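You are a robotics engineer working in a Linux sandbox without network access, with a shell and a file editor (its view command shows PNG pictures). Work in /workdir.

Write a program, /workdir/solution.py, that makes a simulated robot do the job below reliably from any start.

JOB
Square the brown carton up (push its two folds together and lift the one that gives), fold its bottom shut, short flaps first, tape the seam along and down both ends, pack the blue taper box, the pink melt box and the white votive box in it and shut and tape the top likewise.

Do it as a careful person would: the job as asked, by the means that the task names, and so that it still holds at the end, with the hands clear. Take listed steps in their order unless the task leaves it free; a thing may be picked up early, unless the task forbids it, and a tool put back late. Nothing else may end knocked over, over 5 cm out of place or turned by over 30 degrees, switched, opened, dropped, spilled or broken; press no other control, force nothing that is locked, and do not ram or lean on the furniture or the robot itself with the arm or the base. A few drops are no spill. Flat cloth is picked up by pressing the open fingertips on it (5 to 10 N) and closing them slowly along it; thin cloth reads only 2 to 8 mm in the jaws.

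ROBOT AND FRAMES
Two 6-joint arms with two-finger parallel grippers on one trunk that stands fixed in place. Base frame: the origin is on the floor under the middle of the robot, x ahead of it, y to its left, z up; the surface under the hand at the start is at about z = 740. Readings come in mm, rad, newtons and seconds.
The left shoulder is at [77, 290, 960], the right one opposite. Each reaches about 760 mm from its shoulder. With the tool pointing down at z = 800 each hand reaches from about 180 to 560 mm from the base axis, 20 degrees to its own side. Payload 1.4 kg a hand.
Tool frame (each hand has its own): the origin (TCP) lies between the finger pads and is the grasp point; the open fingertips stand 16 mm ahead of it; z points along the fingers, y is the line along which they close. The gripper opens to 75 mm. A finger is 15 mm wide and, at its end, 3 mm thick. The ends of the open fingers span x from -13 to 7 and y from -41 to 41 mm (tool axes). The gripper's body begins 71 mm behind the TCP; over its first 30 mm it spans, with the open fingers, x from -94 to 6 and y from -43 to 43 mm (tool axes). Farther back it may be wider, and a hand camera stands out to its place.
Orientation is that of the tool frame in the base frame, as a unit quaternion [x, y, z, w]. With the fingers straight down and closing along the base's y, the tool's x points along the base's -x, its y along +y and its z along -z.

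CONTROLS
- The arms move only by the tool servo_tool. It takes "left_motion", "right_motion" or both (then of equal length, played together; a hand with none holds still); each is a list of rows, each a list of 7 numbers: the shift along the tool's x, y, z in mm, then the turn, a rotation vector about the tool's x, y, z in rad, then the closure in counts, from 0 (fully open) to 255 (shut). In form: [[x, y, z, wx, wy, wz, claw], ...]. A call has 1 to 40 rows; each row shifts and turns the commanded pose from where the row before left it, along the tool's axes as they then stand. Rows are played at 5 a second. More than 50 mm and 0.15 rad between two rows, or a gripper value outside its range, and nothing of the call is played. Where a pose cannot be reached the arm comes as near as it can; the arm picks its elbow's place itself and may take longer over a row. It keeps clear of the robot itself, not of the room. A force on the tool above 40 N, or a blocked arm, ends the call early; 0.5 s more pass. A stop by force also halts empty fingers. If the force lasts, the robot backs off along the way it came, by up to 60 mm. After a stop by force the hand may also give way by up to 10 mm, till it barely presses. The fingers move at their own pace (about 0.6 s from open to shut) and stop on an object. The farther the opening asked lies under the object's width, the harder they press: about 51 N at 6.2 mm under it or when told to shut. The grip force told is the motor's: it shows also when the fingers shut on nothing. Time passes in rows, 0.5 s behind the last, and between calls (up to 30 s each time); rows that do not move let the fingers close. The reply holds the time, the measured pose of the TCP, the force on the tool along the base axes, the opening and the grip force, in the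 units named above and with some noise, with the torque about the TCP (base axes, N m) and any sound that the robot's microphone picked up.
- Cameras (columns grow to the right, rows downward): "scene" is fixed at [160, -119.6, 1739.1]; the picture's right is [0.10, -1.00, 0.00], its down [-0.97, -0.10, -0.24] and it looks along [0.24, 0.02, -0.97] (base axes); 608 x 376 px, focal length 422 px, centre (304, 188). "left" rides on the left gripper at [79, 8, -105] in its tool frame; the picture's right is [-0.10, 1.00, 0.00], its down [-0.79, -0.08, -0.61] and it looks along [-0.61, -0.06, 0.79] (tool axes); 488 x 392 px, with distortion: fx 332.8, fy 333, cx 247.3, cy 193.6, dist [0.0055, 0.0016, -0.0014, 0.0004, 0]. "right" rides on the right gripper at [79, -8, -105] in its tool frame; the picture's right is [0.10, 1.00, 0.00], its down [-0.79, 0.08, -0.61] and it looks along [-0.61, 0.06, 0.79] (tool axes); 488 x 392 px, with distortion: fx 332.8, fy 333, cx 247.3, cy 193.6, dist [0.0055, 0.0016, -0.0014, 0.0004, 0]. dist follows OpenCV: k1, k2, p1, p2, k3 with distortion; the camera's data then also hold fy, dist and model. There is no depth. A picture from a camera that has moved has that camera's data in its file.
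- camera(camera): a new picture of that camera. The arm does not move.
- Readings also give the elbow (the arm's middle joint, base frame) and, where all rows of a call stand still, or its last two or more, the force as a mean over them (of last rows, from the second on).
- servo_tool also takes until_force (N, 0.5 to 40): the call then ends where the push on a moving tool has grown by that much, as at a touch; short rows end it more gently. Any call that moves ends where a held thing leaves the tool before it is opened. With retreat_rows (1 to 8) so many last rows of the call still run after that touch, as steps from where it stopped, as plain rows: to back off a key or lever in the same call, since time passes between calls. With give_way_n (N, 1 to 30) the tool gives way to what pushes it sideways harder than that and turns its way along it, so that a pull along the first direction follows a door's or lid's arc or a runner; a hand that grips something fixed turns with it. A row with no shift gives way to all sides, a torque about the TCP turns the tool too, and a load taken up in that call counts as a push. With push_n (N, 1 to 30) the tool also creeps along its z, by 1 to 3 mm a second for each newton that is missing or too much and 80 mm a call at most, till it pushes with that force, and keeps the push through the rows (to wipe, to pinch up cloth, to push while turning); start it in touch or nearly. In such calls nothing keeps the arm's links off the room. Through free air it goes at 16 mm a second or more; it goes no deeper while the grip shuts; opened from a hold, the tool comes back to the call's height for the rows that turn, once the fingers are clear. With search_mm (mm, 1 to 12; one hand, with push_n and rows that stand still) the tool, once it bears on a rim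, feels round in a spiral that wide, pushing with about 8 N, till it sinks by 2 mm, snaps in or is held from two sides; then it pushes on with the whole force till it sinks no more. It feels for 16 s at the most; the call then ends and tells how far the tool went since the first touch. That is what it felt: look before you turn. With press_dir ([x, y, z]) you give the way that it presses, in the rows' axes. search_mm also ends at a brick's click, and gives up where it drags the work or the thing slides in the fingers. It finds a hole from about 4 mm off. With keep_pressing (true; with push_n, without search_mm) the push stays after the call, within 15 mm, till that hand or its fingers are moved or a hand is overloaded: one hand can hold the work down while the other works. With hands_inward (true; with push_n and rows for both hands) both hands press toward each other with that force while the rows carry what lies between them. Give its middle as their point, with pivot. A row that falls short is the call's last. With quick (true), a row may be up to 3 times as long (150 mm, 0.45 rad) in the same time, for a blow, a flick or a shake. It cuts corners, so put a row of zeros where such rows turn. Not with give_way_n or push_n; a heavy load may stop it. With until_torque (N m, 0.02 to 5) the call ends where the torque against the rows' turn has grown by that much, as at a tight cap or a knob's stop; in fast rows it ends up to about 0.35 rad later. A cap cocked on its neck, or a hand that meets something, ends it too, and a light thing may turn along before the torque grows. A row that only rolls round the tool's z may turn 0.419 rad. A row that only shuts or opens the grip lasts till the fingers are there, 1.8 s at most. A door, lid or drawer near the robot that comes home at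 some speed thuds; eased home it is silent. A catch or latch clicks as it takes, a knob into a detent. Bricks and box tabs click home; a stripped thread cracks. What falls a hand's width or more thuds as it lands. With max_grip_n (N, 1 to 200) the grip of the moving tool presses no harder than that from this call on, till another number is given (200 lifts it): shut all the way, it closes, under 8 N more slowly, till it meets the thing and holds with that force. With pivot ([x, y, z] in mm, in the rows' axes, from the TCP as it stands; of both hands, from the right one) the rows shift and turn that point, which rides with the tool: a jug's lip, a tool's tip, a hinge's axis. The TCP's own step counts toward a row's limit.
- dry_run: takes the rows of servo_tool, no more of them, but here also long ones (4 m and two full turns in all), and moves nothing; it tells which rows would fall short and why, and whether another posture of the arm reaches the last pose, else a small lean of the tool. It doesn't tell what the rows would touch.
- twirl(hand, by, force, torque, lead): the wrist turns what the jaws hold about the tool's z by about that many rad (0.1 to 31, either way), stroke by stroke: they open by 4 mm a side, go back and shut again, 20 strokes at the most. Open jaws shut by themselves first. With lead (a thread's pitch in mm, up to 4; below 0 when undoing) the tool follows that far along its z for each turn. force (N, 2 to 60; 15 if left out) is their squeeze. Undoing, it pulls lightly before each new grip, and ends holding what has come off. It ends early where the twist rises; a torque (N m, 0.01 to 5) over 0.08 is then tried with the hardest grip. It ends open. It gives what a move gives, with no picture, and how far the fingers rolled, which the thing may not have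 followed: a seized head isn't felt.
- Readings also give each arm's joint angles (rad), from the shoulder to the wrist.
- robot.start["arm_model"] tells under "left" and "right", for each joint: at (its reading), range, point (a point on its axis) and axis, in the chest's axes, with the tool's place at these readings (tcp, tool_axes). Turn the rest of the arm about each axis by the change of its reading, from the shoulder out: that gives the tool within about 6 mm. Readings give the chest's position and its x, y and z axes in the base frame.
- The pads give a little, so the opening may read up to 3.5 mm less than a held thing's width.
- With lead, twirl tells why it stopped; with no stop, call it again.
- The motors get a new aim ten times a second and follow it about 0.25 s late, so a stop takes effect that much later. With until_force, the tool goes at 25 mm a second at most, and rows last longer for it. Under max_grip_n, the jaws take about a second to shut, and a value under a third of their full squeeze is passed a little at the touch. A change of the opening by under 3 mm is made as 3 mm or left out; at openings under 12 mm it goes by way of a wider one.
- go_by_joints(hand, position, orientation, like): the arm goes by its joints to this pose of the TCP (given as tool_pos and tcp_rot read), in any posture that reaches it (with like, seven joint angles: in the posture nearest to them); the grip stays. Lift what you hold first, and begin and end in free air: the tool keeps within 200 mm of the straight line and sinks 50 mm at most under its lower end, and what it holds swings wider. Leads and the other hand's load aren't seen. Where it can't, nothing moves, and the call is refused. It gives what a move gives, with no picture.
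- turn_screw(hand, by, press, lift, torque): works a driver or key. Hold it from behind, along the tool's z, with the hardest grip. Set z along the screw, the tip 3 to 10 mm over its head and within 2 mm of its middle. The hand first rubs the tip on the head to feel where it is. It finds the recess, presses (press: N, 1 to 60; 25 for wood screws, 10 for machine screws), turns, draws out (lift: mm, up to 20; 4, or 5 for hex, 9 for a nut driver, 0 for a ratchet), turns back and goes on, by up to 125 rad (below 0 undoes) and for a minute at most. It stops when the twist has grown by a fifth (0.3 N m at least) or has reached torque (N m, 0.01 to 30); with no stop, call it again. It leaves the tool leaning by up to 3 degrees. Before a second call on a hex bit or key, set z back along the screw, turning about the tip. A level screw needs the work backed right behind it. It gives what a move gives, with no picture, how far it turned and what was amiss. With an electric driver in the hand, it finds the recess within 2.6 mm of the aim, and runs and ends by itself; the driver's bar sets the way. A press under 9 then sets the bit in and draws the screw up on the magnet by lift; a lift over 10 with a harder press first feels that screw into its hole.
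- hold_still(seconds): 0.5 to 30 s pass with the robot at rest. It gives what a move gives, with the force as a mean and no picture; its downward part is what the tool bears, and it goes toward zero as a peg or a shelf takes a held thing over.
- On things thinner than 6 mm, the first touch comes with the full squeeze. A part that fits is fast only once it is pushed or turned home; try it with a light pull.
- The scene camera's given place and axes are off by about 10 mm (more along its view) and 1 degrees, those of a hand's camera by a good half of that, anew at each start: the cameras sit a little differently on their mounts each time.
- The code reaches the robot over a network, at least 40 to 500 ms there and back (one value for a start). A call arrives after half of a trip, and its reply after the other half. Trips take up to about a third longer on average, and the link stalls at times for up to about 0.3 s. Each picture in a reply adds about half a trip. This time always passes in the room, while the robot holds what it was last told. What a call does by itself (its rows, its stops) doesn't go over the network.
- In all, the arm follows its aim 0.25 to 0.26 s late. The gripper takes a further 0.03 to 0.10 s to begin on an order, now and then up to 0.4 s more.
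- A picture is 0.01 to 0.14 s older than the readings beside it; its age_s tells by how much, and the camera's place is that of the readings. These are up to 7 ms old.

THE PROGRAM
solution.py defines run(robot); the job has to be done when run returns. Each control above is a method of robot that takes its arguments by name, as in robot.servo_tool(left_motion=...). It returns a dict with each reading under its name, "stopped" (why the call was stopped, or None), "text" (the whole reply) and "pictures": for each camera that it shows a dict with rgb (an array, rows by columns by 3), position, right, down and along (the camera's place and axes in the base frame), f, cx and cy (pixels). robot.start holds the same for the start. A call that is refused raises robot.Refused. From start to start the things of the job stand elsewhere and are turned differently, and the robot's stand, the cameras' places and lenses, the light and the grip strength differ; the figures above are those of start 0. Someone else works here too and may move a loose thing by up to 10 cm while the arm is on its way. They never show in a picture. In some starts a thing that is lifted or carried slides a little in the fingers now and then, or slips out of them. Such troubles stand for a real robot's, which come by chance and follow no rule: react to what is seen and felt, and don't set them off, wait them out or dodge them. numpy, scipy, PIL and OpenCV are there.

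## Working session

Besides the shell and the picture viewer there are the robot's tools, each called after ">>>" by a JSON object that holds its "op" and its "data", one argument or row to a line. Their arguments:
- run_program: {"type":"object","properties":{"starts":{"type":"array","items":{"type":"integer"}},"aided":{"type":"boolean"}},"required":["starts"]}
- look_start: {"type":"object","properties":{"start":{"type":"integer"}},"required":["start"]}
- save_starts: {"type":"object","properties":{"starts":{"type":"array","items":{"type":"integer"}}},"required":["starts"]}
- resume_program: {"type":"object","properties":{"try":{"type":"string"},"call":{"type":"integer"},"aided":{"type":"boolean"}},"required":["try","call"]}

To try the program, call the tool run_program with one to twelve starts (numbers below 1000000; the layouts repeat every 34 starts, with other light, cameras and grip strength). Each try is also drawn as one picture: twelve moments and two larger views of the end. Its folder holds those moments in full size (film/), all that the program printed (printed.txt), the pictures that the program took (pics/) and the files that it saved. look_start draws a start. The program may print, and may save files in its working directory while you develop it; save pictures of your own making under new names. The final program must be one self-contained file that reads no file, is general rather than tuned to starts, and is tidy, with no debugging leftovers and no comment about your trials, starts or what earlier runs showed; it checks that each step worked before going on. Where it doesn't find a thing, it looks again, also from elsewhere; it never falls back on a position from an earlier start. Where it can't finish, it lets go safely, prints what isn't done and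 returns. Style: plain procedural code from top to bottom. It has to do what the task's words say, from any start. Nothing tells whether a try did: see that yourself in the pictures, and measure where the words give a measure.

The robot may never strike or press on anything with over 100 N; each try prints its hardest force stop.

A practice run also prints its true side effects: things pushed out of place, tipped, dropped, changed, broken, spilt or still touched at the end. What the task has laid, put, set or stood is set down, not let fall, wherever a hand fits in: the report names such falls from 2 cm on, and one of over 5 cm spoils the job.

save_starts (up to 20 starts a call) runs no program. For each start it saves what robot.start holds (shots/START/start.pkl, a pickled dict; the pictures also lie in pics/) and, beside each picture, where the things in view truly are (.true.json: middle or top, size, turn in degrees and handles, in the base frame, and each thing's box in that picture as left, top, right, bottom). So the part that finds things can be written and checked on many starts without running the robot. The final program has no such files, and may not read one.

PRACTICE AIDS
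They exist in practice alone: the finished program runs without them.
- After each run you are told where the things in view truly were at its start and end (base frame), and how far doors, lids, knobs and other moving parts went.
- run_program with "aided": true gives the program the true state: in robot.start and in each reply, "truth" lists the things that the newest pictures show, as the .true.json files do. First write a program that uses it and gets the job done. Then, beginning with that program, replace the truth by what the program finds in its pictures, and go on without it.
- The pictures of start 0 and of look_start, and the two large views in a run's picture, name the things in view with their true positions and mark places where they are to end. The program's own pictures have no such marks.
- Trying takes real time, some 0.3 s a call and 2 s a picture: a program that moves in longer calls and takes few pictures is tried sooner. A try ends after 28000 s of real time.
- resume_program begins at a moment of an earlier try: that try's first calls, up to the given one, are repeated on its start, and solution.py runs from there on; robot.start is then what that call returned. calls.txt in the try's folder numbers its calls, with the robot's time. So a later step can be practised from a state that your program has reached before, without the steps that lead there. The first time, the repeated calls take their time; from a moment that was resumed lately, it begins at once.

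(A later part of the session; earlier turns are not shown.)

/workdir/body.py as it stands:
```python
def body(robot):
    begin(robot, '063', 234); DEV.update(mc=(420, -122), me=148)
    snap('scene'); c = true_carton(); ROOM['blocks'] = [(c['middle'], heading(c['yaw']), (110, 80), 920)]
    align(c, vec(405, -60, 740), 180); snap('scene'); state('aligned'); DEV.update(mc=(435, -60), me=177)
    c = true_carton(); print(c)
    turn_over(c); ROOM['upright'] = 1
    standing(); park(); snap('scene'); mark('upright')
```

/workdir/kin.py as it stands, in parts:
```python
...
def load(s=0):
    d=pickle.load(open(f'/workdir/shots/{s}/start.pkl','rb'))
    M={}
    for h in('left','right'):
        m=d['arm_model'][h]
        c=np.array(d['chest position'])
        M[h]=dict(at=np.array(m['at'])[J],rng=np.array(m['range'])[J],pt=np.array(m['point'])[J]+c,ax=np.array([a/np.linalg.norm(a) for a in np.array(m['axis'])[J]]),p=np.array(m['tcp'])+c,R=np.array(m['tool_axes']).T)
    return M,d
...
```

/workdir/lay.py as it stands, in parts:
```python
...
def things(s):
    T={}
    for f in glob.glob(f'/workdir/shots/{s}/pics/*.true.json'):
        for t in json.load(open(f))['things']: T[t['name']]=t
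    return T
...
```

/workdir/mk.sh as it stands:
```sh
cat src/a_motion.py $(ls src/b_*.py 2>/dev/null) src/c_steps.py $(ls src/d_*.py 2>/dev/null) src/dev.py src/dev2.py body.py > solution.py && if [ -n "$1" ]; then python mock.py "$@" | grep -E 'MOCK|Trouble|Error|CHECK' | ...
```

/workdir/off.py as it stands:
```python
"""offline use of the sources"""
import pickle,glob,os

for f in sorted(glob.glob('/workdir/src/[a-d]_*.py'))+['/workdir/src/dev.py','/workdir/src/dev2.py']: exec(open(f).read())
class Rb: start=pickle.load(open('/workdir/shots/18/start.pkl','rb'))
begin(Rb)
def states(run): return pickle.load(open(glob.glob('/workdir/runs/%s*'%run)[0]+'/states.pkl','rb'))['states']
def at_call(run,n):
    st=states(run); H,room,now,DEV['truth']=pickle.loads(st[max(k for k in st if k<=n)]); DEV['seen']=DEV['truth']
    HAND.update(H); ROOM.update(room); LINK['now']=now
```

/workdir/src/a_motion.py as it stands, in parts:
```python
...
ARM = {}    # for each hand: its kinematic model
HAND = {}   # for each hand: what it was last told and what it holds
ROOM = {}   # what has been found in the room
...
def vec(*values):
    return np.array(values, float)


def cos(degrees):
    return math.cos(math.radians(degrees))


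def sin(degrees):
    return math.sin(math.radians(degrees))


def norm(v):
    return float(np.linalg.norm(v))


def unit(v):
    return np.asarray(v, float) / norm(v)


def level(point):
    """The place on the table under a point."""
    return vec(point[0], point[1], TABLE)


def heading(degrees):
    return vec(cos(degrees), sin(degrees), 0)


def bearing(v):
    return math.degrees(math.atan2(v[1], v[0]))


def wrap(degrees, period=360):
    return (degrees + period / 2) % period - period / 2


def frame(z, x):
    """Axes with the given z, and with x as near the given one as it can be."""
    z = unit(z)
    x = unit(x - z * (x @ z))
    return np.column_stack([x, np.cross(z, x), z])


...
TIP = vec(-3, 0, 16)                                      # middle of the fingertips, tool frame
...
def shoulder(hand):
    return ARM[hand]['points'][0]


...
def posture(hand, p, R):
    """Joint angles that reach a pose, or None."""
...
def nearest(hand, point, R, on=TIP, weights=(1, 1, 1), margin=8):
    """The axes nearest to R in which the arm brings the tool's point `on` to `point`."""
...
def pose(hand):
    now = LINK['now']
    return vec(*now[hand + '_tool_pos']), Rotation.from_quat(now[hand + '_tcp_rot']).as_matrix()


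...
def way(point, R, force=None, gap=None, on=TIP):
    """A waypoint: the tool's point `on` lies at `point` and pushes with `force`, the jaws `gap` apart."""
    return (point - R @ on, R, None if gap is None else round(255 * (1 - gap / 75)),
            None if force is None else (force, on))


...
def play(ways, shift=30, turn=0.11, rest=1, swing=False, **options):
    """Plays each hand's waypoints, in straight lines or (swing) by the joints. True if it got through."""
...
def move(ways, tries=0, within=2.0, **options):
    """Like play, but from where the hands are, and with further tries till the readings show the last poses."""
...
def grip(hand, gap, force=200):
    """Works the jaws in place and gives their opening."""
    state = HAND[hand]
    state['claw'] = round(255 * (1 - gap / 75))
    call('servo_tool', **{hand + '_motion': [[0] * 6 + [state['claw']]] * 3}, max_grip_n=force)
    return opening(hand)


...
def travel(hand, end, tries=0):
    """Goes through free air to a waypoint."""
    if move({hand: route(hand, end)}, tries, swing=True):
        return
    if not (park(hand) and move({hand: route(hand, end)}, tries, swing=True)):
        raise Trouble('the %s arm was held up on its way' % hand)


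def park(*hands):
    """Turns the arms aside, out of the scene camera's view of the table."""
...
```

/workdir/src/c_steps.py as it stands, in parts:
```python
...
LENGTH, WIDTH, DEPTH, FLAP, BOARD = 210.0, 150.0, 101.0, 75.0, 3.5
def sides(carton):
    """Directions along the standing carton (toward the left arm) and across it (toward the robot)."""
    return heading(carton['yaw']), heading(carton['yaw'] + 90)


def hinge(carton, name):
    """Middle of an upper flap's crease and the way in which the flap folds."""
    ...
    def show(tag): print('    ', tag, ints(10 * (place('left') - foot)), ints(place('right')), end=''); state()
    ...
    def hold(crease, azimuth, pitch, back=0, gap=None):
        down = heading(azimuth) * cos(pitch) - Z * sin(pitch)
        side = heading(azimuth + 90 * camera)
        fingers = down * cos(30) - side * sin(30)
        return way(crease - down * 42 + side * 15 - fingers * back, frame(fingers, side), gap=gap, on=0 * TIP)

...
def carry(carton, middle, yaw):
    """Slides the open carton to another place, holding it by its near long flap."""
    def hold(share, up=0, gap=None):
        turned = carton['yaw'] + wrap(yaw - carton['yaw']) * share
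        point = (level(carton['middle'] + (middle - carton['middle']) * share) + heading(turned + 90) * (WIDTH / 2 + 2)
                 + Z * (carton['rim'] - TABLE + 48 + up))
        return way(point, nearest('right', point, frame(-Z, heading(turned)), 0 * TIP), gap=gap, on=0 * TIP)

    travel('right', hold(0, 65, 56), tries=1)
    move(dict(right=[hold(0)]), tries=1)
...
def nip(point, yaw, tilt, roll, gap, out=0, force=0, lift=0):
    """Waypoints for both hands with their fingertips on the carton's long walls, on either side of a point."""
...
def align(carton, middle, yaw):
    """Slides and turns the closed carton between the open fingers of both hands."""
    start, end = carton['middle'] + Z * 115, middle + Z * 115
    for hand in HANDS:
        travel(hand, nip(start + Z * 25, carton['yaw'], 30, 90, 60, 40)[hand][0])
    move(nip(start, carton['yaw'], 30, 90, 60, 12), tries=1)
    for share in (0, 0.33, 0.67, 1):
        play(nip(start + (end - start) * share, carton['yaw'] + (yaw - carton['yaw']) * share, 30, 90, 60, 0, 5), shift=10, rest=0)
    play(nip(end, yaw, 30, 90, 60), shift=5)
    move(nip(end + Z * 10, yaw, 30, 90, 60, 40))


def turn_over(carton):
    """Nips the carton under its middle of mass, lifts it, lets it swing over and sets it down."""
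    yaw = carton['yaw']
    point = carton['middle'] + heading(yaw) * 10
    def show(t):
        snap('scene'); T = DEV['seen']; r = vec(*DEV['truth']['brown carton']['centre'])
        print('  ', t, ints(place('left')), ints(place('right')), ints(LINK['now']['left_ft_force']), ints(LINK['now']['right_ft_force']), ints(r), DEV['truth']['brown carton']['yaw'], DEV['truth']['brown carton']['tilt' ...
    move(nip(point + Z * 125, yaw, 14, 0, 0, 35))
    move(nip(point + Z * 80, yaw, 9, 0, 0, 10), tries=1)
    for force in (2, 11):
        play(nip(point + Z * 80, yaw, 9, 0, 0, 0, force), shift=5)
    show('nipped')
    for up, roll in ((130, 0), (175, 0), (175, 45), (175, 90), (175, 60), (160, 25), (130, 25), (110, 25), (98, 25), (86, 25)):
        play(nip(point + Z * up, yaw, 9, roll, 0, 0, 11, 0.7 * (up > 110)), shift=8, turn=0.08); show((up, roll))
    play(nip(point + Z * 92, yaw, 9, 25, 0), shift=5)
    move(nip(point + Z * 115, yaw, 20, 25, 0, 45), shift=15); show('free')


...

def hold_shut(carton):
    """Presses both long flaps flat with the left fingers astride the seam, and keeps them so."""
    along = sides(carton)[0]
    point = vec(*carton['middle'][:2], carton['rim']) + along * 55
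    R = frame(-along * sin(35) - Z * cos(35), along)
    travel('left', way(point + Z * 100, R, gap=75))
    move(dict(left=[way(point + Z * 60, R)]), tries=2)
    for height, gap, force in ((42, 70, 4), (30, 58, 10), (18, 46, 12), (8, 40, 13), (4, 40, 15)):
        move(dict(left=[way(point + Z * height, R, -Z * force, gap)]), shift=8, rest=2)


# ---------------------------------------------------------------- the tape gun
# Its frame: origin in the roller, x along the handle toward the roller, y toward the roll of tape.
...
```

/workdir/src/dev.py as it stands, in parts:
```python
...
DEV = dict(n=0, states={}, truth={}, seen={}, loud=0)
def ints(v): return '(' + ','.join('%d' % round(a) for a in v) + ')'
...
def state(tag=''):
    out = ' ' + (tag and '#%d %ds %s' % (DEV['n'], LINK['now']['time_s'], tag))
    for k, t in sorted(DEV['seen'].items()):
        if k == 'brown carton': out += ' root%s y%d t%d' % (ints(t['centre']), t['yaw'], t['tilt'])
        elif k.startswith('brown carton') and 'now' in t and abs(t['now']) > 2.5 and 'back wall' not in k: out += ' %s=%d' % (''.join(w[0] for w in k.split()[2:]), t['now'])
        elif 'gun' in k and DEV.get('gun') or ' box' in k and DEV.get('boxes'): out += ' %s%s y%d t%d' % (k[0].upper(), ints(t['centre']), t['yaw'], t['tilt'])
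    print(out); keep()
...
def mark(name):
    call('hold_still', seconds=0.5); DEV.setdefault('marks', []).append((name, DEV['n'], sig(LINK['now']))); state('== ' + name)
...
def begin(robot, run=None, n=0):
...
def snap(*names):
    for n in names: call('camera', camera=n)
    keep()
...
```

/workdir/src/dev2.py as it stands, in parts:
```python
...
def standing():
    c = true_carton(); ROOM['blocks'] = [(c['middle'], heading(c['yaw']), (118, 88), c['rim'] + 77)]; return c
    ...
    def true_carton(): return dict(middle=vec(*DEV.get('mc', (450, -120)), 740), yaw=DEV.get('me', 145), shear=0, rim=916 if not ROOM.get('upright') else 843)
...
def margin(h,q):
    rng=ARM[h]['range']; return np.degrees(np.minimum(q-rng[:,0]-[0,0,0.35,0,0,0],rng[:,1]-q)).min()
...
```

>>> {"op": "resume_program", "data": {
  "try": "063_start28",
  "call": 234,
  "aided": true
}}

```text
start 28: the program ran to its end; ended at 588 s after 44 calls; force stops 0; side effects: none; picture: runs/073_start28/film.png
truly, at the start (base frame, mm): brown carton middle [408.0, -63.0, 742.0], turned -90.0 degrees; blue taper box middle [382.0, 196.0, 753.0], turned -5.0 degrees; brown carton inside top [363.0, -63.0, 818.0], turned -90.0 degrees; pink melt box middle [396.0, 113.0, 757.0], turned -6.0 degrees; white votive box middle [555.0, 207.0, 760.0], turned 157.0 degrees; brown carton front bottom flap middle [319.0, -64.0, 742.0], turned to 0.0 degrees (shut 90.0, open 0.0); brown carton left bottom flap middle [322.0, -33.0, 748.0], turned to 0.0 degrees (shut 90.0, open 0.0); brown carton left wall middle [407.0, -33.0, 748.0], turned to 2.0 degrees (shut 90.0, open 0.0); brown carton back bottom flap middle [319.0, -213.0, 751.0], turned to 0.0 degrees (shut 90.0,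 open 0.0); purple wax rosette middle [398.0, 336.0, 766.0], turned 132.0 degrees; brown carton back wall middle [408.0, -213.0, 751.0], turned to 178.0 degrees (shut 90.0, open 0.0); teal wax rosette middle [458.0, 336.0, 766.0], turned -154.0 degrees; pink wax bloom middle [398.0, 394.0, 766.0], turned 95.0 degrees; brown carton left top flap middle [492.0, -33.0, 748.0], turned to 0.0 degrees (shut 90.0, open 0.0); brown carton front top flap middle [496.0, -63.0, 742.0], turned to 0.0 degrees (shut 90.0, open 0.0); plant board middle [458.0, 365.0, 750.0], turned -90.0 degrees
truly, at the end (base frame, mm): brown carton middle [522.0, 31.0, 792.0], turned 1.0 degrees; blue taper box middle [382.0, 196.0, 753.0], turned -5.0 degrees; brown carton inside top [524.0, -46.0, 748.0], turned 1.0 degrees; pink melt box middle [393.0, 125.0, 757.0], turned 4.0 degrees; white votive box middle [555.0, 207.0, 760.0], turned 157.0 degrees; pink wax bloom middle [398.0, 394.0, 766.0], turned 95.0 degrees; green tape gun middle [422.0, -445.0, 769.0], turned 70.0 degrees; yellow wax bloom middle [398.0, 786.0, 766.0], turned -53.0 degrees; concrete candle trough middle [478.0, 590.0, 763.0], turned -90.0 degrees; purple wax rosette middle [398.0, 336.0, 766.0], turned 132.0 degrees; orange wax rosette middle [398.0, 844.0, 766.0], turned -90.0 degrees
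truly, parts that move: brown carton front bottom flap turns from 90 (shut) to 0 (open) degrees: 0 at the start, 0 to 90.3 on the way, 90.2 at the end; brown carton left bottom flap turns from 90 (shut) to 0 (open) degrees: 0 at the start, 0 to 90 on the way, 89.9 at the end; brown carton left wall turns from 90 (shut) to 0 (open) degrees: 2 at the start, 2 to 89.2 on the way, 89.2 at the end; brown carton back bottom flap turns from 90 (shut) to 0 (open) degrees: 0 at the start, 0 to 90 on the way, 89.9 at the end; brown carton back wall turns from 90 (shut) to 0 (open) degrees: 178 at the start, 90.8 to 178 on the way, 90.8 at the end; brown carton left top flap turns from 90 (shut) to 0 (open) degrees: 0 at the start, 0 to 0.3 on the way, 0.3 at the end; brown carton front top flap turns from 90 (shut) to 0 (open) degrees: 0 at the start, 0 to 1.3 on the way, 1 at the end; brown carton right bottom flap turns from 90 (shut) to 0 (open) degrees: 90 at the start, 89.9 to 90 on the way, 89.9 at the end
 #246 540s aligned root(476,21,866) y180 t90 bbf=89 fbf=90 lbf=90 rbf=90 rw=89
{'middle': array([475. , -55.7, 740. ]), 'yaw': 180.0, 'shear': -0.8000000000000114, 'rim': np.float64(916.5)}
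   nipped (461,19,818) (459,-130,814) (-2,9,2) (4,-10,-3) (477,26,866) 179.0 90 [('right wall', '(368,-50,866)')]
   (130, 0) (460,20,859) (459,-129,866) (5,6,-5) (3,-7,-3) (477,30,906) 180.0 86 [('right wall', '(369,-46,916)')]
   (175, 0) (463,20,903) (462,-130,916) (-1,7,-5) (2,-8,-2) (480,32,949) 180.0 83 [('right wall', '(373,-45,964)')]
   (175, 45) (462,21,916) (464,-131,917) (0,7,1) (0,-4,0) (439,32,872) -1.0 96 [('right wall', '(546,-47,881)'), ('left wall', '(335,-43,848)')]
   (175, 90) (464,22,923) (460,-130,902) (-6,6,2) (4,-8,-5) (454,38,872) -3.0 101 [('right wall', '(554,-42,902)'), ('left wall', '(360,-32,812)')]
   (175, 60) (462,21,906) (462,-131,917) (4,7,-3) (-6,-2,2) (469,23,850) 7.0 87 [('right wall', '(550,-44,931)'), ('left wall', '(400,-63,779)')]
   (160, 25) (467,20,910) (465,-131,912) (-5,6,3) (-7,-4,2) (478,27,854) 2.0 91 [('right wall', '(548,-47,939)'), ('left wall', '(417,-52,770)')]
   (130, 25) (471,21,892) (469,-129,903) (-3,6,6) (-3,-3,6) (479,28,850) 1.0 90 [('right wall', '(557,-47,925)'), ('left wall', '(406,-49,774)')]
   (110, 25) (472,22,871) (474,-128,887) (-3,6,5) (-3,-4,7) (484,30,847) 1.0 90 [('right wall', '(566,-46,918)'), ('left wall', '(406,-48,777)')]
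   (98, 25) (472,22,859) (475,-128,875) (-2,7,6) (-1,-4,5) (486,30,846) 1.0 90 [('right wall', '(570,-46,914)'), ('left wall', '(406,-48,778)')]
   (86, 25) (472,22,847) (474,-128,861) (-4,7,7) (-3,-4,6) (488,30,844) 0.0 90 [('left wall', '(405,-48,779)'), ('right wall', '(575,-47,909)')]
   free (464,72,843) (461,-188,838) (-1,-2,-2) (-1,1,-2) (522,31,792) 1.0 90 [('left wall', '(418,-48,792)'), ('right wall', '(632,-43,792)')]
 #278 588s == upright root(522,31,792) y1 t90
```

```bash
cd /workdir && cat runs/073_start28/printed.txt | cut -c1-200; cat lay.py
```

```text
 #246 540s aligned root(476,21,866) y180 t90 bbf=89 fbf=90 lbf=90 rbf=90 rw=89
{'middle': array([475. , -55.7, 740. ]), 'yaw': 180.0, 'shear': -0.8000000000000114, 'rim': np.float64(916.5)}
   nipped (461,19,818) (459,-130,814) (-2,9,2) (4,-10,-3) (477,26,866) 179.0 90 [('right wall', '(368,-50,866)')]
   (130, 0) (460,20,859) (459,-129,866) (5,6,-5) (3,-7,-3) (477,30,906) 180.0 86 [('right wall', '(369,-46,916)')]
   (175, 0) (463,20,903) (462,-130,916) (-1,7,-5) (2,-8,-2) (480,32,949) 180.0 83 [('right wall', '(373,-45,964)')]
   (175, 45) (462,21,916) (464,-131,917) (0,7,1) (0,-4,0) (439,32,872) -1.0 96 [('right wall', '(546,-47,881)'), ('left wall', '(335,-43,848)')]
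   (175, 90) (464,22,923) (460,-130,902) (-6,6,2) (4,-8,-5) (454,38,872) -3.0 101 [('right wall', '(554,-42,902)'), ('left wall', '(360,-32,812)')]
   (175, 60) (462,21,906) (462,-131,917) (4,7,-3) (-6,-2,2) (469,23,850) 7.0 87 [('right wall', '(550,-44,931)'), ('left wall', '(400,-63,779)')]
   (160, 25) (467,20,910) (465,-131,912) (-5,6,3) (-7,-4,2) (478,27,854) 2.0 91 [('right wall', '(548,-47,939)'), ('left wall', '(417,-52,770)')]
   (130, 25) (471,21,892) (469,-129,903) (-3,6,6) (-3,-3,6) (479,28,850) 1.0 90 [('right wall', '(557,-47,925)'), ('left wall', '(406,-49,774)')]
   (110, 25) (472,22,871) (474,-128,887) (-3,6,5) (-3,-4,7) (484,30,847) 1.0 90 [('right wall', '(566,-46,918)'), ('left wall', '(406,-48,777)')]
   (98, 25) (472,22,859) (475,-128,875) (-2,7,6) (-1,-4,5) (486,30,846) 1.0 90 [('right wall', '(570,-46,914)'), ('left wall', '(406,-48,778)')]
   (86, 25) (472,22,847) (474,-128,861) (-4,7,7) (-3,-4,6) (488,30,844) 0.0 90 [('left wall', '(405,-48,779)'), ('right wall', '(575,-47,909)')]
   free (464,72,843) (461,-188,838) (-1,-2,-2) (-1,1,-2) (522,31,792) 1.0 90 [('left wall', '(418,-48,792)'), ('right wall', '(632,-43,792)')]
 #278 588s == upright root(522,31,792) y1 t90
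import json,glob,numpy as np
def things(s):
    T={}
    for f in glob.glob(f'/workdir/shots/{s}/pics/*.true.json'):
        for t in json.load(open(f))['things']: T[t['name']]=t
    return T
REF={'purple wax rosette':(348,286),'teal wax rosette':(408,286),'pink wax bloom':(348,344),'plant board':(408,315),'green tape gun':(412,-493),'carton leaflet':(767,-180),'tall wax cactus':(468,315)}
def shift(T):
    for k,v in REF.items():
        if k in T: return np.array(T[k]['centre'][:2])-v
if __name__=='__main__':
  for s in range(34):
    T=things(s); d=shift(T)
    f=lambda n: '%4d %4d %4d'%(*T[n]['centre'][:2],T[n]['yaw']) if n in T else '   -    -    -'
    print('%2d'%s,'d',d if d is None else '%4d %4d'%tuple(d),'| C',f('brown carton'),'| B',f('blue taper box'),'| P',f('pink melt box'),'| W',f('white votive box'),'| G',f('green tape gun'))
  names={}
  for s in range(34):
    T=things(s); d=shift(T)
    for k,t in T.items():
        if 'brown' not in k and ' box' not in k and 'centre' in t and d is not None: names.setdefault(k,[]).append([*(np.array(t['centre'][:2])-d),t['centre'][2],t.get('yaw',0),*t.get('size',[0,0,0])])
  for k,v in names.items(): print(k,len(v),np.min(v,0),np.max(v,0)[:4])
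```

```bash
cd /workdir
python - <<'EOF'
s=open('src/c_steps.py').read()
s=s.replace("""    for share in (0, 0.33, 0.67, 1):
        play(nip(start + (end - start) * share, carton['yaw'] + (yaw - carton['yaw']) * share, 30, 90, 60, 0, 5), shift=10, rest=0)
""","""    for turned, shifted in ((0, 0), (0.33, 0), (0.67, 0), (1, 0.2), (1, 1)):
        play(nip(start + (end - start) * shifted, carton['yaw'] + (yaw - carton['yaw']) * turned, 30, 90, 60, 0, 5), shift=10, rest=0)
""")
s=s.replace("heading(yaw) * 10\n","heading(yaw) * 2\n")
s=s.replace("""    for up, roll in ((130, 0), (175, 0), (175, 45), (175, 90), (175, 60), (160, 25), (130, 25), (110, 25), (98, 25), (86, 25)):
        play(nip(point + Z * up, yaw, 9, roll, 0, 0, 11, 0.7 * (up > 110)), shift=8, turn=0.08); show((up, roll))
    play(nip(point + Z * 92, yaw, 9, 25, 0), shift=5)
    move(nip(point + Z * 115, yaw, 20, 25, 0, 45), shift=15)""","""    for up, tilt, roll in ((130, 9, 0), (175, 9, 0), (175, 9, 45), (175, 9, 90), (140, 9, 95), (112, 11, 95), (98, 15, 95), (86, 17, 95)):
        play(nip(point + Z * up, yaw, tilt, roll, 0, 0, 11, 0.7 * (up > 120)), shift=8, turn=0.08); show((up, roll))
    play(nip(point + Z * 95, yaw, 17, 95, 0), shift=5)
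    move(nip(point + Z * 125, yaw, 25, 90, 0, 45), shift=15)""")
open('src/c_steps.py','w').write(s)
EOF
sed -i 's/vec(405, -60, 740)/vec(425, -50, 740)/' body.py; sh mk.sh 063 234; cp body.py body_turn.py
cat > t9.py <<'EOF'
exec(open('off.py').read())
for z in (765,790,850,940):
    out=[]
    for r in range(360,760,20):
        p=level(shoulder('left'))+heading(-20)*r+Z*(z-740); best=None
        for t in range(-40,91,2):
            R=frame(heading(-20)*sin(t)-Z*cos(t),heading(70))
            q=posture('left',*way(p,R)[:2])
            if q is not None and q[2]<ARM['left']['range'][2][1]-0.2 and margin('left',q)>4: best=t;break
        out.append('%d:%s'%(r,best))
    print(z,' '.join(out))
print(np.degrees(ARM['left']['range']))
EOF
python t9.py
```

```text
MOCK: out of reach left [493.4  -9.  890.4] 3.459671868227928
MOCK: out of reach left [493.4  -9.  890.4] 3.4596718682265823
MOCK END, time 577
765 360:-28 380:-26 400:-22 420:-20 440:-16 460:-12 480:-10 500:-6 520:0 540:4 560:8 580:12 600:18 620:22 640:26 660:32 680:36 700:42 720:48 740:56
790 360:-26 380:-24 400:-20 420:-18 440:-14 460:-12 480:-8 500:-4 520:0 540:4 560:8 580:14 600:18 620:22 640:26 660:32 680:36 700:42 720:48 740:56
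850 360:-20 380:-18 400:-14 420:-12 440:-10 460:-6 480:-4 500:0 520:4 540:8 560:12 580:16 600:20 620:24 640:30 660:34 680:38 700:44 720:50 740:56
940 360:-6 380:-4 400:-2 420:0 440:2 460:4 480:6 500:8 520:12 540:16 560:20 580:24 600:28 620:32 640:36 660:40 680:44 700:50 720:54 740:60
[[-148.  173.]
 [ -88.  118.]
 [   2.  175.]
 [ -88.   88.]
 [   2.  178.]
 [-118.  118.]]
```

>>> {"op": "resume_program", "data": {
  "try": "063_start28",
  "call": 234,
  "aided": true
}}

```text
start 28: the program ran to its end; ended at 583 s after 41 calls; force stops 0; side effects: none; picture: runs/074_start28/film.png
truly, at the start (base frame, mm): brown carton middle [408.0, -63.0, 742.0], turned -90.0 degrees; blue taper box middle [382.0, 196.0, 753.0], turned -5.0 degrees; brown carton inside top [363.0, -63.0, 818.0], turned -90.0 degrees; pink melt box middle [396.0, 113.0, 757.0], turned -6.0 degrees; white votive box middle [555.0, 207.0, 760.0], turned 157.0 degrees; brown carton front bottom flap middle [319.0, -64.0, 742.0], turned to 0.0 degrees (shut 90.0, open 0.0); brown carton left bottom flap middle [322.0, -33.0, 748.0], turned to 0.0 degrees (shut 90.0, open 0.0); brown carton left wall middle [407.0, -33.0, 748.0], turned to 2.0 degrees (shut 90.0, open 0.0); brown carton back bottom flap middle [319.0, -213.0, 751.0], turned to 0.0 degrees (shut 90.0, open 0.0); purple wax rosette middle [398.0, 336.0, 766.0], turned 132.0 degrees; brown carton back wall middle [408.0, -213.0, 751.0], turned to 178.0 degrees (shut 90.0, open 0.0); teal wax rosette middle [458.0, 336.0, 766.0], turned -154.0 degrees; pink wax bloom middle [398.0, 394.0, 766.0], turned 95.0 degrees; brown carton left top flap middle [492.0, -33.0, 748.0], turned to 0.0 degrees (shut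 90.0, open 0.0); brown carton front top flap middle [496.0, -63.0, 742.0], turned to 0.0 degrees (shut 90.0, open 0.0); plant board middle [458.0, 365.0, 750.0], turned -90.0 degrees
truly, at the end (base frame, mm): brown carton middle [440.0, 38.0, 792.0], turned -4.0 degrees; blue taper box middle [382.0, 196.0, 753.0], turned -5.0 degrees; brown carton inside top [434.0, -38.0, 748.0], turned -4.0 degrees; pink melt box middle [392.0, 126.0, 757.0], turned 5.0 degrees; white votive box middle [555.0, 207.0, 760.0], turned 157.0 degrees; pink wax bloom middle [398.0, 394.0, 766.0], turned 95.0 degrees; green tape gun middle [422.0, -445.0, 769.0], turned 70.0 degrees; yellow wax bloom middle [398.0, 786.0, 766.0], turned -53.0 degrees; concrete candle trough middle [478.0, 590.0, 763.0], turned -90.0 degrees; purple wax rosette middle [398.0, 336.0, 766.0], turned 132.0 degrees; orange wax rosette middle [398.0, 844.0, 766.0], turned -90.0 degrees
truly, parts that move: brown carton front bottom flap turns from 90 (shut) to 0 (open) degrees: 0 at the start, 0 to 90.3 on the way, 90.2 at the end; brown carton left bottom flap turns from 90 (shut) to 0 (open) degrees: 0 at the start, 0 to 90 on the way, 89.9 at the end; brown carton left wall turns from 90 (shut) to 0 (open) degrees: 2 at the start, 2 to 89.2 on the way, 89.2 at the end; brown carton back bottom flap turns from 90 (shut) to 0 (open) degrees: 0 at the start, 0 to 90 on the way, 89.7 at the end; brown carton back wall turns from 90 (shut) to 0 (open) degrees: 178 at the start, 90.8 to 178 on the way, 90.8 at the end; brown carton left top flap turns from 90 (shut) to 0 (open) degrees: 0 at the start, 0 to 0.2 on the way, 0.2 at the end; brown carton front top flap turns from 90 (shut) to 0 (open) degrees: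 0 at the start, 0 to 1 on the way, 0.8 at the end; brown carton right bottom flap turns from 90 (shut) to 0 (open) degrees: 90 at the start, 89.9 to 90 on the way, 89.9 at the end
 #247 542s aligned root(459,31,866) y178 t90 bbf=89 fbf=90 lbf=90 rbf=90 rw=89
{'middle': array([455.3, -45.7, 740. ]), 'yaw': 178.0, 'shear': -0.8000000000000114, 'rim': np.float64(916.5)}
   nipped (451,28,817) (442,-120,814) (2,10,1) (1,-6,-3) (460,35,866) 178.0 90 [('right wall', '(350,-37,866)')]
   (130, 0) (451,29,861) (441,-120,867) (5,7,-4) (2,-8,-4) (461,38,909) 178.0 87 [('right wall', '(351,-34,917)')]
   (175, 0) (452,29,906) (443,-120,911) (0,7,-4) (-2,-6,-4) (462,38,955) 178.0 87 [('right wall', '(352,-35,962)')]
   (175, 45) (454,31,921) (446,-121,916) (2,9,2) (1,-8,0) (497,36,948) -176.0 93 [('right wall', '(428,-46,1025)')]
   (175, 90) (455,31,922) (444,-121,909) (-5,6,2) (2,-6,-4) (423,47,895) -3.0 100 [('right wall', '(513,-33,841)'), ('left wall', '(316,-23,923)')]
   (140, 95) (455,31,890) (445,-122,881) (-5,4,3) (-2,-4,1) (429,45,858) -4.0 98 [('right wall', '(526,-37,822)'), ('left wall', '(318,-24,871)')]
   (112, 95) (456,31,862) (448,-122,851) (-4,6,3) (-5,-4,1) (435,45,825) -4.0 99 [('right wall', '(536,-38,803)'), ('left wall', '(324,-24,824)')]
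   (98, 95) (457,30,855) (451,-123,843) (2,7,3) (-2,-7,3) (441,45,816) -3.0 99 [('right wall', '(544,-37,804)'), ('left wall', '(330,-25,804)')]
   (86, 95) (456,31,850) (451,-122,843) (-2,11,5) (-6,-6,5) (440,44,813) -3.0 98 [('right wall', '(544,-38,802)'), ('left wall', '(330,-27,802)')]
   free (456,83,856) (451,-173,865) (4,1,-3) (0,1,-3) (440,38,792) -4.0 90 [('right wall', '(542,-46,793)'), ('left wall', '(329,-31,793)')]
 #275 583s == upright root(440,38,792) y-4 t90
```

```bash
cd /workdir && cat runs/074_start28/printed.txt | cut -c1-200
```

```text
 #247 542s aligned root(459,31,866) y178 t90 bbf=89 fbf=90 lbf=90 rbf=90 rw=89
{'middle': array([455.3, -45.7, 740. ]), 'yaw': 178.0, 'shear': -0.8000000000000114, 'rim': np.float64(916.5)}
   nipped (451,28,817) (442,-120,814) (2,10,1) (1,-6,-3) (460,35,866) 178.0 90 [('right wall', '(350,-37,866)')]
   (130, 0) (451,29,861) (441,-120,867) (5,7,-4) (2,-8,-4) (461,38,909) 178.0 87 [('right wall', '(351,-34,917)')]
   (175, 0) (452,29,906) (443,-120,911) (0,7,-4) (-2,-6,-4) (462,38,955) 178.0 87 [('right wall', '(352,-35,962)')]
   (175, 45) (454,31,921) (446,-121,916) (2,9,2) (1,-8,0) (497,36,948) -176.0 93 [('right wall', '(428,-46,1025)')]
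   (175, 90) (455,31,922) (444,-121,909) (-5,6,2) (2,-6,-4) (423,47,895) -3.0 100 [('right wall', '(513,-33,841)'), ('left wall', '(316,-23,923)')]
   (140, 95) (455,31,890) (445,-122,881) (-5,4,3) (-2,-4,1) (429,45,858) -4.0 98 [('right wall', '(526,-37,822)'), ('left wall', '(318,-24,871)')]
   (112, 95) (456,31,862) (448,-122,851) (-4,6,3) (-5,-4,1) (435,45,825) -4.0 99 [('right wall', '(536,-38,803)'), ('left wall', '(324,-24,824)')]
   (98, 95) (457,30,855) (451,-123,843) (2,7,3) (-2,-7,3) (441,45,816) -3.0 99 [('right wall', '(544,-37,804)'), ('left wall', '(330,-25,804)')]
   (86, 95) (456,31,850) (451,-122,843) (-2,11,5) (-6,-6,5) (440,44,813) -3.0 98 [('right wall', '(544,-38,802)'), ('left wall', '(330,-27,802)')]
   free (456,83,856) (451,-173,865) (4,1,-3) (0,1,-3) (440,38,792) -4.0 90 [('right wall', '(542,-46,793)'), ('left wall', '(329,-31,793)')]
 #275 583s == upright root(440,38,792) y-4 t90
```

```bash
cd /workdir
cat > t10.py <<'EOF'
exec(open('off.py').read())
import lay
for s in range(34):
    T=lay.things(s)
    for n in ('blue taper box','pink melt box','white votive box'):
        t=T[n]; c=vec(*t['centre']); r=norm(level(c)-level(shoulder('left')))
        if r<540: continue
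        az=bearing(c-shoulder('left')); yaw=az+180+wrap(t['yaw']-az,180); out=[]
        for off in (0,t['size'][0]/2-22):
            p=c+heading(yaw)*off; p[2]=752
            R=nearest('left',p,frame(-Z,heading(yaw)),weights=(3,0.6,3),margin=5)
            out.append('roll %3d pitch %3d yaw %3d'%(np.degrees(np.arcsin(R[2,1])),np.degrees(np.arcsin(-R[2,0])),wrap(bearing(R[:,1])-yaw-90,180)))
        print(s,n[0],'r %d off-radial %3d'%(r,wrap(t['yaw']-az,180)),' | '.join(out), t['size'])
EOF
python t10.py; python - <<'EOF'
import json
for t in json.load(open('/workdir/shots/0/pics/000_scene.true.json'))['things']:
    if 'box' in t['name'] or 'inside' in t['name']: print(t)
EOF
```

```text
0 w r 546 off-radial -40 roll   0 pitch  12 yaw   0 | roll   0 pitch   4 yaw   0 [125.0, 44.0, 40.0]
2 w r 633 off-radial  -4 roll   0 pitch  31 yaw   0 | roll   0 pitch  22 yaw   0 [125.0, 44.0, 40.0]
3 w r 590 off-radial -69 roll   3 pitch  32 yaw   2 | roll   4 pitch  26 yaw   2 [125.0, 44.0, 40.0]
4 w r 668 off-radial  58 roll  -1 pitch  61 yaw  -6 | roll  -2 pitch  54 yaw  -6 [125.0, 44.0, 40.0]
6 w r 598 off-radial -42 roll   0 pitch  27 yaw   0 | roll   0 pitch  19 yaw   0 [125.0, 44.0, 40.0]
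7 b r 677 off-radial  70 roll   0 pitch  71 yaw -14 | roll  -8 pitch  52 yaw -14 [165.0, 48.0, 26.0]
9 b r 609 off-radial  -1 roll   0 pitch  25 yaw   0 | roll   0 pitch  12 yaw   0 [165.0, 48.0, 26.0]
9 w r 689 off-radial  27 roll   0 pitch  49 yaw  -1 | roll   0 pitch  39 yaw   0 [125.0, 44.0, 40.0]
10 w r 579 off-radial  28 roll   0 pitch  20 yaw   0 | roll   0 pitch  11 yaw   0 [125.0, 44.0, 40.0]
11 b r 605 off-radial  53 roll  -1 pitch  33 yaw  -1 | roll  -1 pitch  22 yaw   0 [165.0, 48.0, 26.0]
11 w r 654 off-radial  32 roll   0 pitch  40 yaw   0 | roll   0 pitch  31 yaw   0 [125.0, 44.0, 40.0]
12 w r 721 off-radial  51 roll   0 pitch  73 yaw  -9 | roll   0 pitch  68 yaw  -7 [125.0, 44.0, 40.0]
13 w r 668 off-radial -58 roll   1 pitch  61 yaw   6 | roll   2 pitch  54 yaw   5 [125.0, 44.0, 40.0]
14 w r 634 off-radial  76 roll  -7 pitch  44 yaw -11 | roll -10 pitch  36 yaw  -9 [125.0, 44.0, 40.0]
15 w r 540 off-radial  26 roll   0 pitch  10 yaw   0 | roll   0 pitch   1 yaw   0 [125.0, 44.0, 40.0]
16 w r 582 off-radial  -8 roll   0 pitch  19 yaw   0 | roll   0 pitch  11 yaw   0 [125.0, 44.0, 40.0]
17 w r 584 off-radial -55 roll   1 pitch  26 yaw   0 | roll   1 pitch  19 yaw   0 [125.0, 44.0, 40.0]
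18 w r 581 off-radial  82 roll  -7 pitch  19 yaw  -2 | roll  -7 pitch  12 yaw  -1 [125.0, 44.0, 40.0]
19 w r 545 off-radial -73 roll   1 pitch  12 yaw   0 | roll   1 pitch   6 yaw   0 [125.0, 44.0, 40.0]
20 w r 701 off-radial -42 roll   0 pitch  61 yaw   3 | roll   1 pitch  52 yaw   2 [125.0, 44.0, 40.0]
21 w r 558 off-radial -12 roll   0 pitch  14 yaw   0 | roll   0 pitch   5 yaw   0 [125.0, 44.0, 40.0]
24 w r 578 off-radial -80 roll   6 pitch  20 yaw   2 | roll   6 pitch  14 yaw   1 [125.0, 44.0, 40.0]
25 w r 607 off-radial  -3 roll   0 pitch  25 yaw   0 | roll   0 pitch  16 yaw   0 [125.0, 44.0, 40.0]
29 p r 562 off-radial  37 roll   0 pitch  16 yaw   0 | roll   0 pitch  10 yaw   0 [105.0, 52.0, 34.0]
29 w r 708 off-radial  31 roll   0 pitch  57 yaw  -1 | roll   0 pitch  46 yaw  -1 [125.0, 44.0, 40.0]
30 w r 554 off-radial   9 roll   0 pitch  13 yaw   0 | roll   0 pitch   5 yaw   0 [125.0, 44.0, 40.0]
31 w r 591 off-radial -55 roll   1 pitch  28 yaw   1 | roll   1 pitch  21 yaw   0 [125.0, 44.0, 40.0]
32 p r 630 off-radial  -7 roll   0 pitch  30 yaw   0 | roll   0 pitch  24 yaw   0 [105.0, 52.0, 34.0]
33 w r 566 off-radial   3 roll   0 pitch  16 yaw   0 | roll   0 pitch   7 yaw   0 [125.0, 44.0, 40.0]
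{'name': 'blue taper box', 'centre': [374.0, 208.0, 753.0], 'size': [165.0, 48.0, 26.0], 'yaw': 2.0, 'tilt': 0, 'foot_top_z': [740.0, 766.0], 'box': [164, 199, 191, 228]}
{'name': 'brown carton inside', 'top': [333.0, -105.0, 818.0], 'size': [198.0, 138.0], 'yaw': -90.0}
{'name': 'pink melt box', 'centre': [308.0, 113.0, 757.0], 'size': [105.0, 52.0, 34.0], 'yaw': 13.0, 'tilt': 0, 'foot_top_z': [740.0, 774.0], 'box': [201, 198, 230, 247]}
{'name': 'white votive box', 'centre': [562.0, 83.0, 760.0], 'size': [125.0, 44.0, 40.0], 'yaw': 116.0, 'tilt': 0, 'foot_top_z': [740.0, 780.0], 'box': [212, 104, 267, 142]}
```

```bash
cd /workdir && python - <<'EOF'
s=open('src/c_steps.py').read()
s=s.replace("(98, 15, 95), (86, 17, 95)):","(98, 15, 95), (80, 17, 95)):")
s=s.replace("""        return way(point, nearest('right', point, frame(-Z, heading(turned)), 0 * TIP), gap=gap, on=0 * TIP)

    travel('right', hold(0, 65, 56), tries=1)""","""        return way(point, nearest('right', point, frame(-Z, camera * heading(turned)), 0 * TIP), gap=gap, on=0 * TIP)

    camera = np.sign(heading(carton['yaw'] + wrap(yaw - carton['yaw']) / 2) @ (shoulder('right') - middle))
    travel('right', hold(0, 65, 56), tries=1)""")
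s=s.replace("""def hold_shut(carton):""","""def shove_contents(carton, spread=True):
    \"\"\"Pushes the upper boxes from the far end under the near flap, out of the far flap's way.\"\"\"
    crease, inward = hinge(carton, 'far end')
    across = sides(carton)[1]

    def at(inside, height, lean, gap=0, push=0):
        point = level(crease + inward * inside + across * 22) + Z * height
        R = frame(across * 0.08 - Z * cos(lean) - inward * sin(lean), across)
        return way(point, nearest('right', point, R), inward * push, gap)

    travel('right', at(45, 200, 15))
    move(dict(right=[at(30, 140, 25), at(12, 95, 28)]), tries=1); state('above')
    move(dict(right=[at(7, 70, 28), at(7, 52, 28)]), tries=1); snap('right'); state('in')
    for step in ((16, 54, 24, 20, 1), (26, 58, 22, 45, 1), (40, 62, 20, 75, 1)) if spread else ((30, 52, 20, 0, 2), (55, 52, 10, 0, 3), (80, 52, 5, 0, 3)):
        move(dict(right=[at(*step)]), shift=6, rest=2); snap('right'); state(str(step))
    move(dict(right=[at(50, 75, 10, 20), at(55, 130, 5, 0), at(55, 200, 5)]), shift=15)


def hold_shut(carton):""")
s=s.replace("""# ---------------------------------------------------------------- the tape gun""","""# ---------------------------------------------------------------- the boxes

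SIZES = {'blue': (165, 48, 26), 'pink': (105, 52, 34), 'white': (125, 44, 40)}


def on_box(box, grasp, up=0.0, gap=None):
    \"\"\"The left fingers astride a box; the grasp gives their place along it and their tilt toward that end.\"\"\"
    ahead, pitch = grasp
    along = heading(box['yaw'])
    point = box['middle'] + along * ahead + Z * (max(SIZES[box['name']][2] - 20, 9) + up)
    R = frame(along * sin(pitch) - Z * cos(pitch), along)
    return way(point, nearest('left', point, R, weights=(3, 1, 3), margin=5), gap=gap)


def take_box(box, grasp):
    length, width, height = SIZES[box['name']]
    travel('left', on_box(box, grasp, 65, 75), tries=1)
    move(dict(left=[on_box(box, grasp)]), tries=2, shift=15)
    held = abs(grip('left', 0, 25) - width) < 7
    p, R = pose('left')
    inside = [(*(R.T @ (box['middle'] + heading(box['yaw']) * share * (length / 2 - 22) + Z * height / 2 - p)), 32) for share in (-1, 0, 1)]
    HAND['left'].update(load=(Z * 1.5, np.array(inside[1][:3])), held=inside)
    move(dict(left=[on_box(box, grasp, 70)]), shift=15)
    return held


def let_go(box, grasp):
    HAND['left'].update(load=None, held=[])
    grip('left', SIZES[box['name']][1] + 7)


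def lay_box(box, grasp):
    travel('left', on_box(box, grasp, 60))
    move(dict(left=[on_box(box, grasp, 12)]), tries=1)
    move(dict(left=[on_box(box, grasp, -1)]), shift=6)
    let_go(box, grasp)
    move(dict(left=[on_box(box, grasp, 65)]))


def hook_box(box):
    \"\"\"Draws a box nearer with the fingertips behind its far side.\"\"\"
    length, width, height = SIZES[box['name']]
    out = heading(bearing(box['middle'] - shoulder('left')))
    along, across = (v * np.sign(v @ out) for v in (heading(box['yaw']), heading(box['yaw'] + 90)))
    for back in np.linspace(0, length / 2 - 16, 5):
        spot = box['middle'] - along * back + across * (width / 2 + 20)
        if norm(spot - level(shoulder('left'))) < 700:
            break

    def at(pull, up):
        point = spot - unit(across + out) * pull + Z * up
        return way(point, nearest('left', point, frame(-Z, np.cross(Z, out)), weights=(1, 1, 0.5), margin=5), gap=0)

    travel('left', at(25, height + 45))
    move(dict(left=[at(0, height + 12), at(0, height - 14)]), tries=1, shift=12)
    move(dict(left=[at(90, height - 16)]), shift=10)
    move(dict(left=[at(82, height + 10), at(85, height + 60)]))


def pack_box(box, grasp, carton, first=None):
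    \"\"\"Lowers the held box to its place in the carton; it may go down at `first` and slide over from there.\"\"\"
    start = box if first is None else dict(box, middle=first)
    clear = carton['rim'] + FLAP + 25 - box['middle'][2]
    travel('left', on_box(start, grasp, clear), tries=1); snap('left'); state('over')
    for up in np.linspace(clear, 6, 5)[1:]:
        move(dict(left=[on_box(start, grasp, up)]), shift=12); snap('left'); state('up %d' % up)
    if first is not None:
        move(dict(left=[on_box(box, grasp, 5)]), shift=8, tries=1)
    move(dict(left=[on_box(box, grasp, 0)]), shift=8)
    let_go(box, grasp); snap('left', 'scene'); state('laid')
    for up in np.linspace(0, clear, 4)[1:]:
        move(dict(left=[on_box(box, grasp, up)]), shift=15, rest=0)


# ---------------------------------------------------------------- the tape gun""")
open('src/c_steps.py','w').write(s)
EOF
cat >> src/dev2.py <<'EOF'
def true_box(name):
    t = [v for k, v in DEV['truth'].items() if k.startswith(name) and k.endswith('box')][0]
    c = level(t['centre']); az = bearing(c - shoulder('left'))
    return dict(name=name, middle=c, yaw=az + 180 + wrap(t['yaw'] - az, 180))
def contents():
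    c = true_carton(); a, b = sides(c)
    print('    contents', [(k[0], ints(((vec(*t['centre']) - c['middle']) @ a, (vec(*t['centre']) - c['middle']) @ b, t['foot_top_z'][0], t['foot_top_z'][1], wrap(t['yaw'] - c['yaw'], 180), t['tilt']))) for k, t in DEV['seen'].items() if k.endswith(' box')], ints(c['middle'][:2]), '%d' % c['yaw'])
EOF
cat > body.py <<'EOF'
def body(robot):
    begin(robot, '074', 275); ROOM['upright'] = 1; DEV.update(mc=(434, -38), me=176, boxes=1)
    snap('scene')
    carry(standing(), vec(435, -5, 740), 230); DEV.update(mc=(435, -5), me=50); park(); snap('scene'); mark('carried')
    for name in ('blue', 'pink', 'white'):
        c = standing(); c['yaw'] = 50 + wrap(c['yaw'] - 50, 180); along, across = sides(c)
        grasp = (15, 15) if name == 'blue' else (30, 4)
        take_box(true_box(name), grasp)
        if name == 'blue': pack_box(dict(name=name, middle=c['middle'] + Z * 8, yaw=c['yaw']), grasp, c)
        if name == 'pink': pack_box(dict(name=name, middle=c['middle'] - along * 40 + Z * 34, yaw=c['yaw'] + 90), grasp, c)
        if name == 'white': pack_box(dict(name=name, middle=c['middle'] + along * 2 + Z * 34, yaw=c['yaw'] + 90), grasp, c, c['middle'] + along * 25 + Z * 34)
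        park(); snap('scene'); contents(); mark(name)
EOF
sh mk.sh 074 275
```

```text
MOCK END, time 718
```

>>> {"op": "resume_program", "data": {
  "try": "074_start28",
  "call": 275,
  "aided": true
}}

```text
start 28: the program ran to its end; ended at 696 s after 52 calls; force stops 0; side effects: order melts is still touched; picture: runs/075_start28/film.png
truly, at the start (base frame, mm): brown carton middle [408.0, -63.0, 742.0], turned -90.0 degrees; blue taper box middle [382.0, 196.0, 753.0], turned -5.0 degrees; brown carton inside top [363.0, -63.0, 818.0], turned -90.0 degrees; pink melt box middle [396.0, 113.0, 757.0], turned -6.0 degrees; white votive box middle [555.0, 207.0, 760.0], turned 157.0 degrees; brown carton front bottom flap middle [319.0, -64.0, 742.0], turned to 0.0 degrees (shut 90.0, open 0.0); brown carton left bottom flap middle [322.0, -33.0, 748.0], turned to 0.0 degrees (shut 90.0, open 0.0); brown carton left wall middle [407.0, -33.0, 748.0], turned to 2.0 degrees (shut 90.0, open 0.0); brown carton back bottom flap middle [319.0, -213.0, 751.0], turned to 0.0 degrees (shut 90.0, open 0.0); purple wax rosette middle [398.0, 336.0, 766.0], turned 132.0 degrees; brown carton back wall middle [408.0, -213.0, 751.0], turned to 178.0 degrees (shut 90.0, open 0.0); teal wax rosette middle [458.0, 336.0, 766.0], turned -154.0 degrees; pink wax bloom middle [398.0, 394.0, 766.0], turned 95.0 degrees; brown carton left top flap middle [492.0, -33.0, 748.0], turned to 0.0 degrees (shut 90.0, open 0.0); brown carton front top flap middle [496.0, -63.0, 742.0], turned to 0.0 degrees (shut 90.0, open 0.0); plant board middle [458.0, 365.0, 750.0], turned -90.0 degrees
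truly, at the end (base frame, mm): brown carton middle [527.0, 21.0, 792.0], turned 82.0 degrees; blue taper box middle [477.0, 153.0, 753.0], turned 3.0 degrees; pink melt box middle [390.0, 97.0, 814.0], turned 3.0 degrees; white votive box middle [555.0, 210.0, 760.0], turned 158.0 degrees; brown carton front top flap middle [539.0, 19.0, 879.0], turned to 19.2 degrees (shut 90.0, open 0.0); purple wax rosette middle [398.0, 336.0, 766.0], turned 132.0 degrees; brown carton right wall middle [618.0, 117.0, 793.0], turned to 89.3 degrees (shut 90.0, open 0.0); brown carton right top flap middle [617.0, 116.0, 878.0], turned to 1.2 degrees (shut 90.0, open 0.0); brown carton right bottom flap middle [613.0, 79.0, 746.0], turned to 89.8 degrees (shut 90.0, open 0.0); teal wax rosette middle [458.0, 336.0, 766.0], turned -154.0 degrees; brown carton left bottom flap middle [593.0, -57.0, 746.0], turned to 89.8 degrees (shut 90.0, open 0.0); plant board middle [458.0, 365.0, 750.0], turned -90.0 degrees; brown carton left wall middle [588.0, -95.0, 793.0], turned to 89.3 degrees (shut 90.0, open 0.0); brown carton left top flap middle [588.0, -94.0, 878.0], turned to 1.0 degrees (shut 90.0, open 0.0); brown carton back bottom flap middle [642.0, 7.0, 742.0], turned to 89.7 degrees (shut 90.0, open 0.0); pink wax bloom middle [398.0, 394.0, 766.0], turned 95.0 degrees
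truly, parts that move: brown carton front bottom flap turns from 90 (shut) to 0 (open) degrees: 0 at the start, 0 to 90.3 on the way, 90.1 at the end; brown carton left bottom flap turns from 90 (shut) to 0 (open) degrees: 0 at the start, 0 to 90 on the way, 89.8 at the end; brown carton left wall turns from 90 (shut) to 0 (open) degrees: 2 at the start, 2 to 89.3 on the way, 89.3 at the end; brown carton back bottom flap turns from 90 (shut) to 0 (open) degrees: 0 at the start, 0 to 90 on the way, 89.7 at the end; brown carton back wall turns from 90 (shut) to 0 (open) degrees: 178 at the start, 90.7 to 178 on the way, 90.7 at the end; brown carton left top flap turns from 90 (shut) to 0 (open) degrees: 0 at the start, 0 to 1 on the way, 1 at the end; brown carton front top flap turns from 90 (shut) to 0 (open) degrees: 0 at the start, 0 to 44.5 on the way, 19.2 at the end; brown carton right bottom flap turns from 90 (shut) to 0 (open) degrees: 90 at the start, 89.8 to 90 on the way, 89.8 at the end
 #288 608s == carried B(382,196,753) y-5 t0 root(386,51,792) y52 t90 P(379,134,757) y8 t0 W(555,207,760) y157 t0
   #290 stopped in row 3 (left hand): the arm was blocked (hand on something outside); the commanded pose is now the measured one
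 #301 647s over B(477,152,753) y3 t0 root(469,41,856) y78 t89 bbf=89 fbf=90 ftf=19 lbf=89 lw=89 rbf=89 rw=89 P(395,92,757) y3 t0 W(555,210,760) y158 t0
 #303 650s up 147 B(477,152,753) y3 t0 root(473,37,856) y80 t89 bbf=89 fbf=90 ftf=19 lbf=89 lw=89 rbf=89 rw=89 P(395,92,757) y3 t0 W(555,210,760) y158 t0
 #305 652s up 100 B(477,152,753) y3 t0 root(479,36,856) y81 t89 bbf=89 fbf=90 ftf=19 lbf=89 lw=89 rbf=89 rw=89 P(395,92,757) y3 t0 W(555,210,760) y158 t0
 #307 654s up 53 B(477,152,753) y3 t0 root(478,24,858) y82 t89 bbf=89 fbf=90 ftf=19 lbf=89 lw=89 rbf=89 rw=89 P(395,92,757) y3 t0 W(555,210,760) y158 t0
   #308 stopped in row 7 (left hand): the arm was blocked (hand on something outside); the commanded pose is now the measured one
 #309 657s up 6 B(477,152,753) y3 t0 root(478,23,858) y83 t89 bbf=89 fbf=90 ftf=19 lbf=89 lw=89 rbf=89 rw=89 P(395,92,757) y3 t0 W(555,210,760) y158 t0
   #310 heard: thud
 #313 663s laid B(477,153,753) y3 t0 root(527,21,792) y82 t90 bbf=89 ftf=19 lbf=89 lw=89 rbf=89 rw=89 P(395,92,757) y3 t0 W(555,210,760) y158 t0
    contents [('b', '(123,145,740,766,-79,0)'), ('p', '(51,217,740,774,-79,0)'), ('w', '(190,75,740,780,76,0)')] (603,11) 82
 #320 681s == blue B(477,153,753) y3 t0 root(527,21,792) y82 t90 P(395,92,757) y3 t0 W(555,210,760) y158 t0
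route:390 <- travel:414 <- pack_box:804 <- body:1051 <- run:977 Trouble('a pose is out of reach')
```

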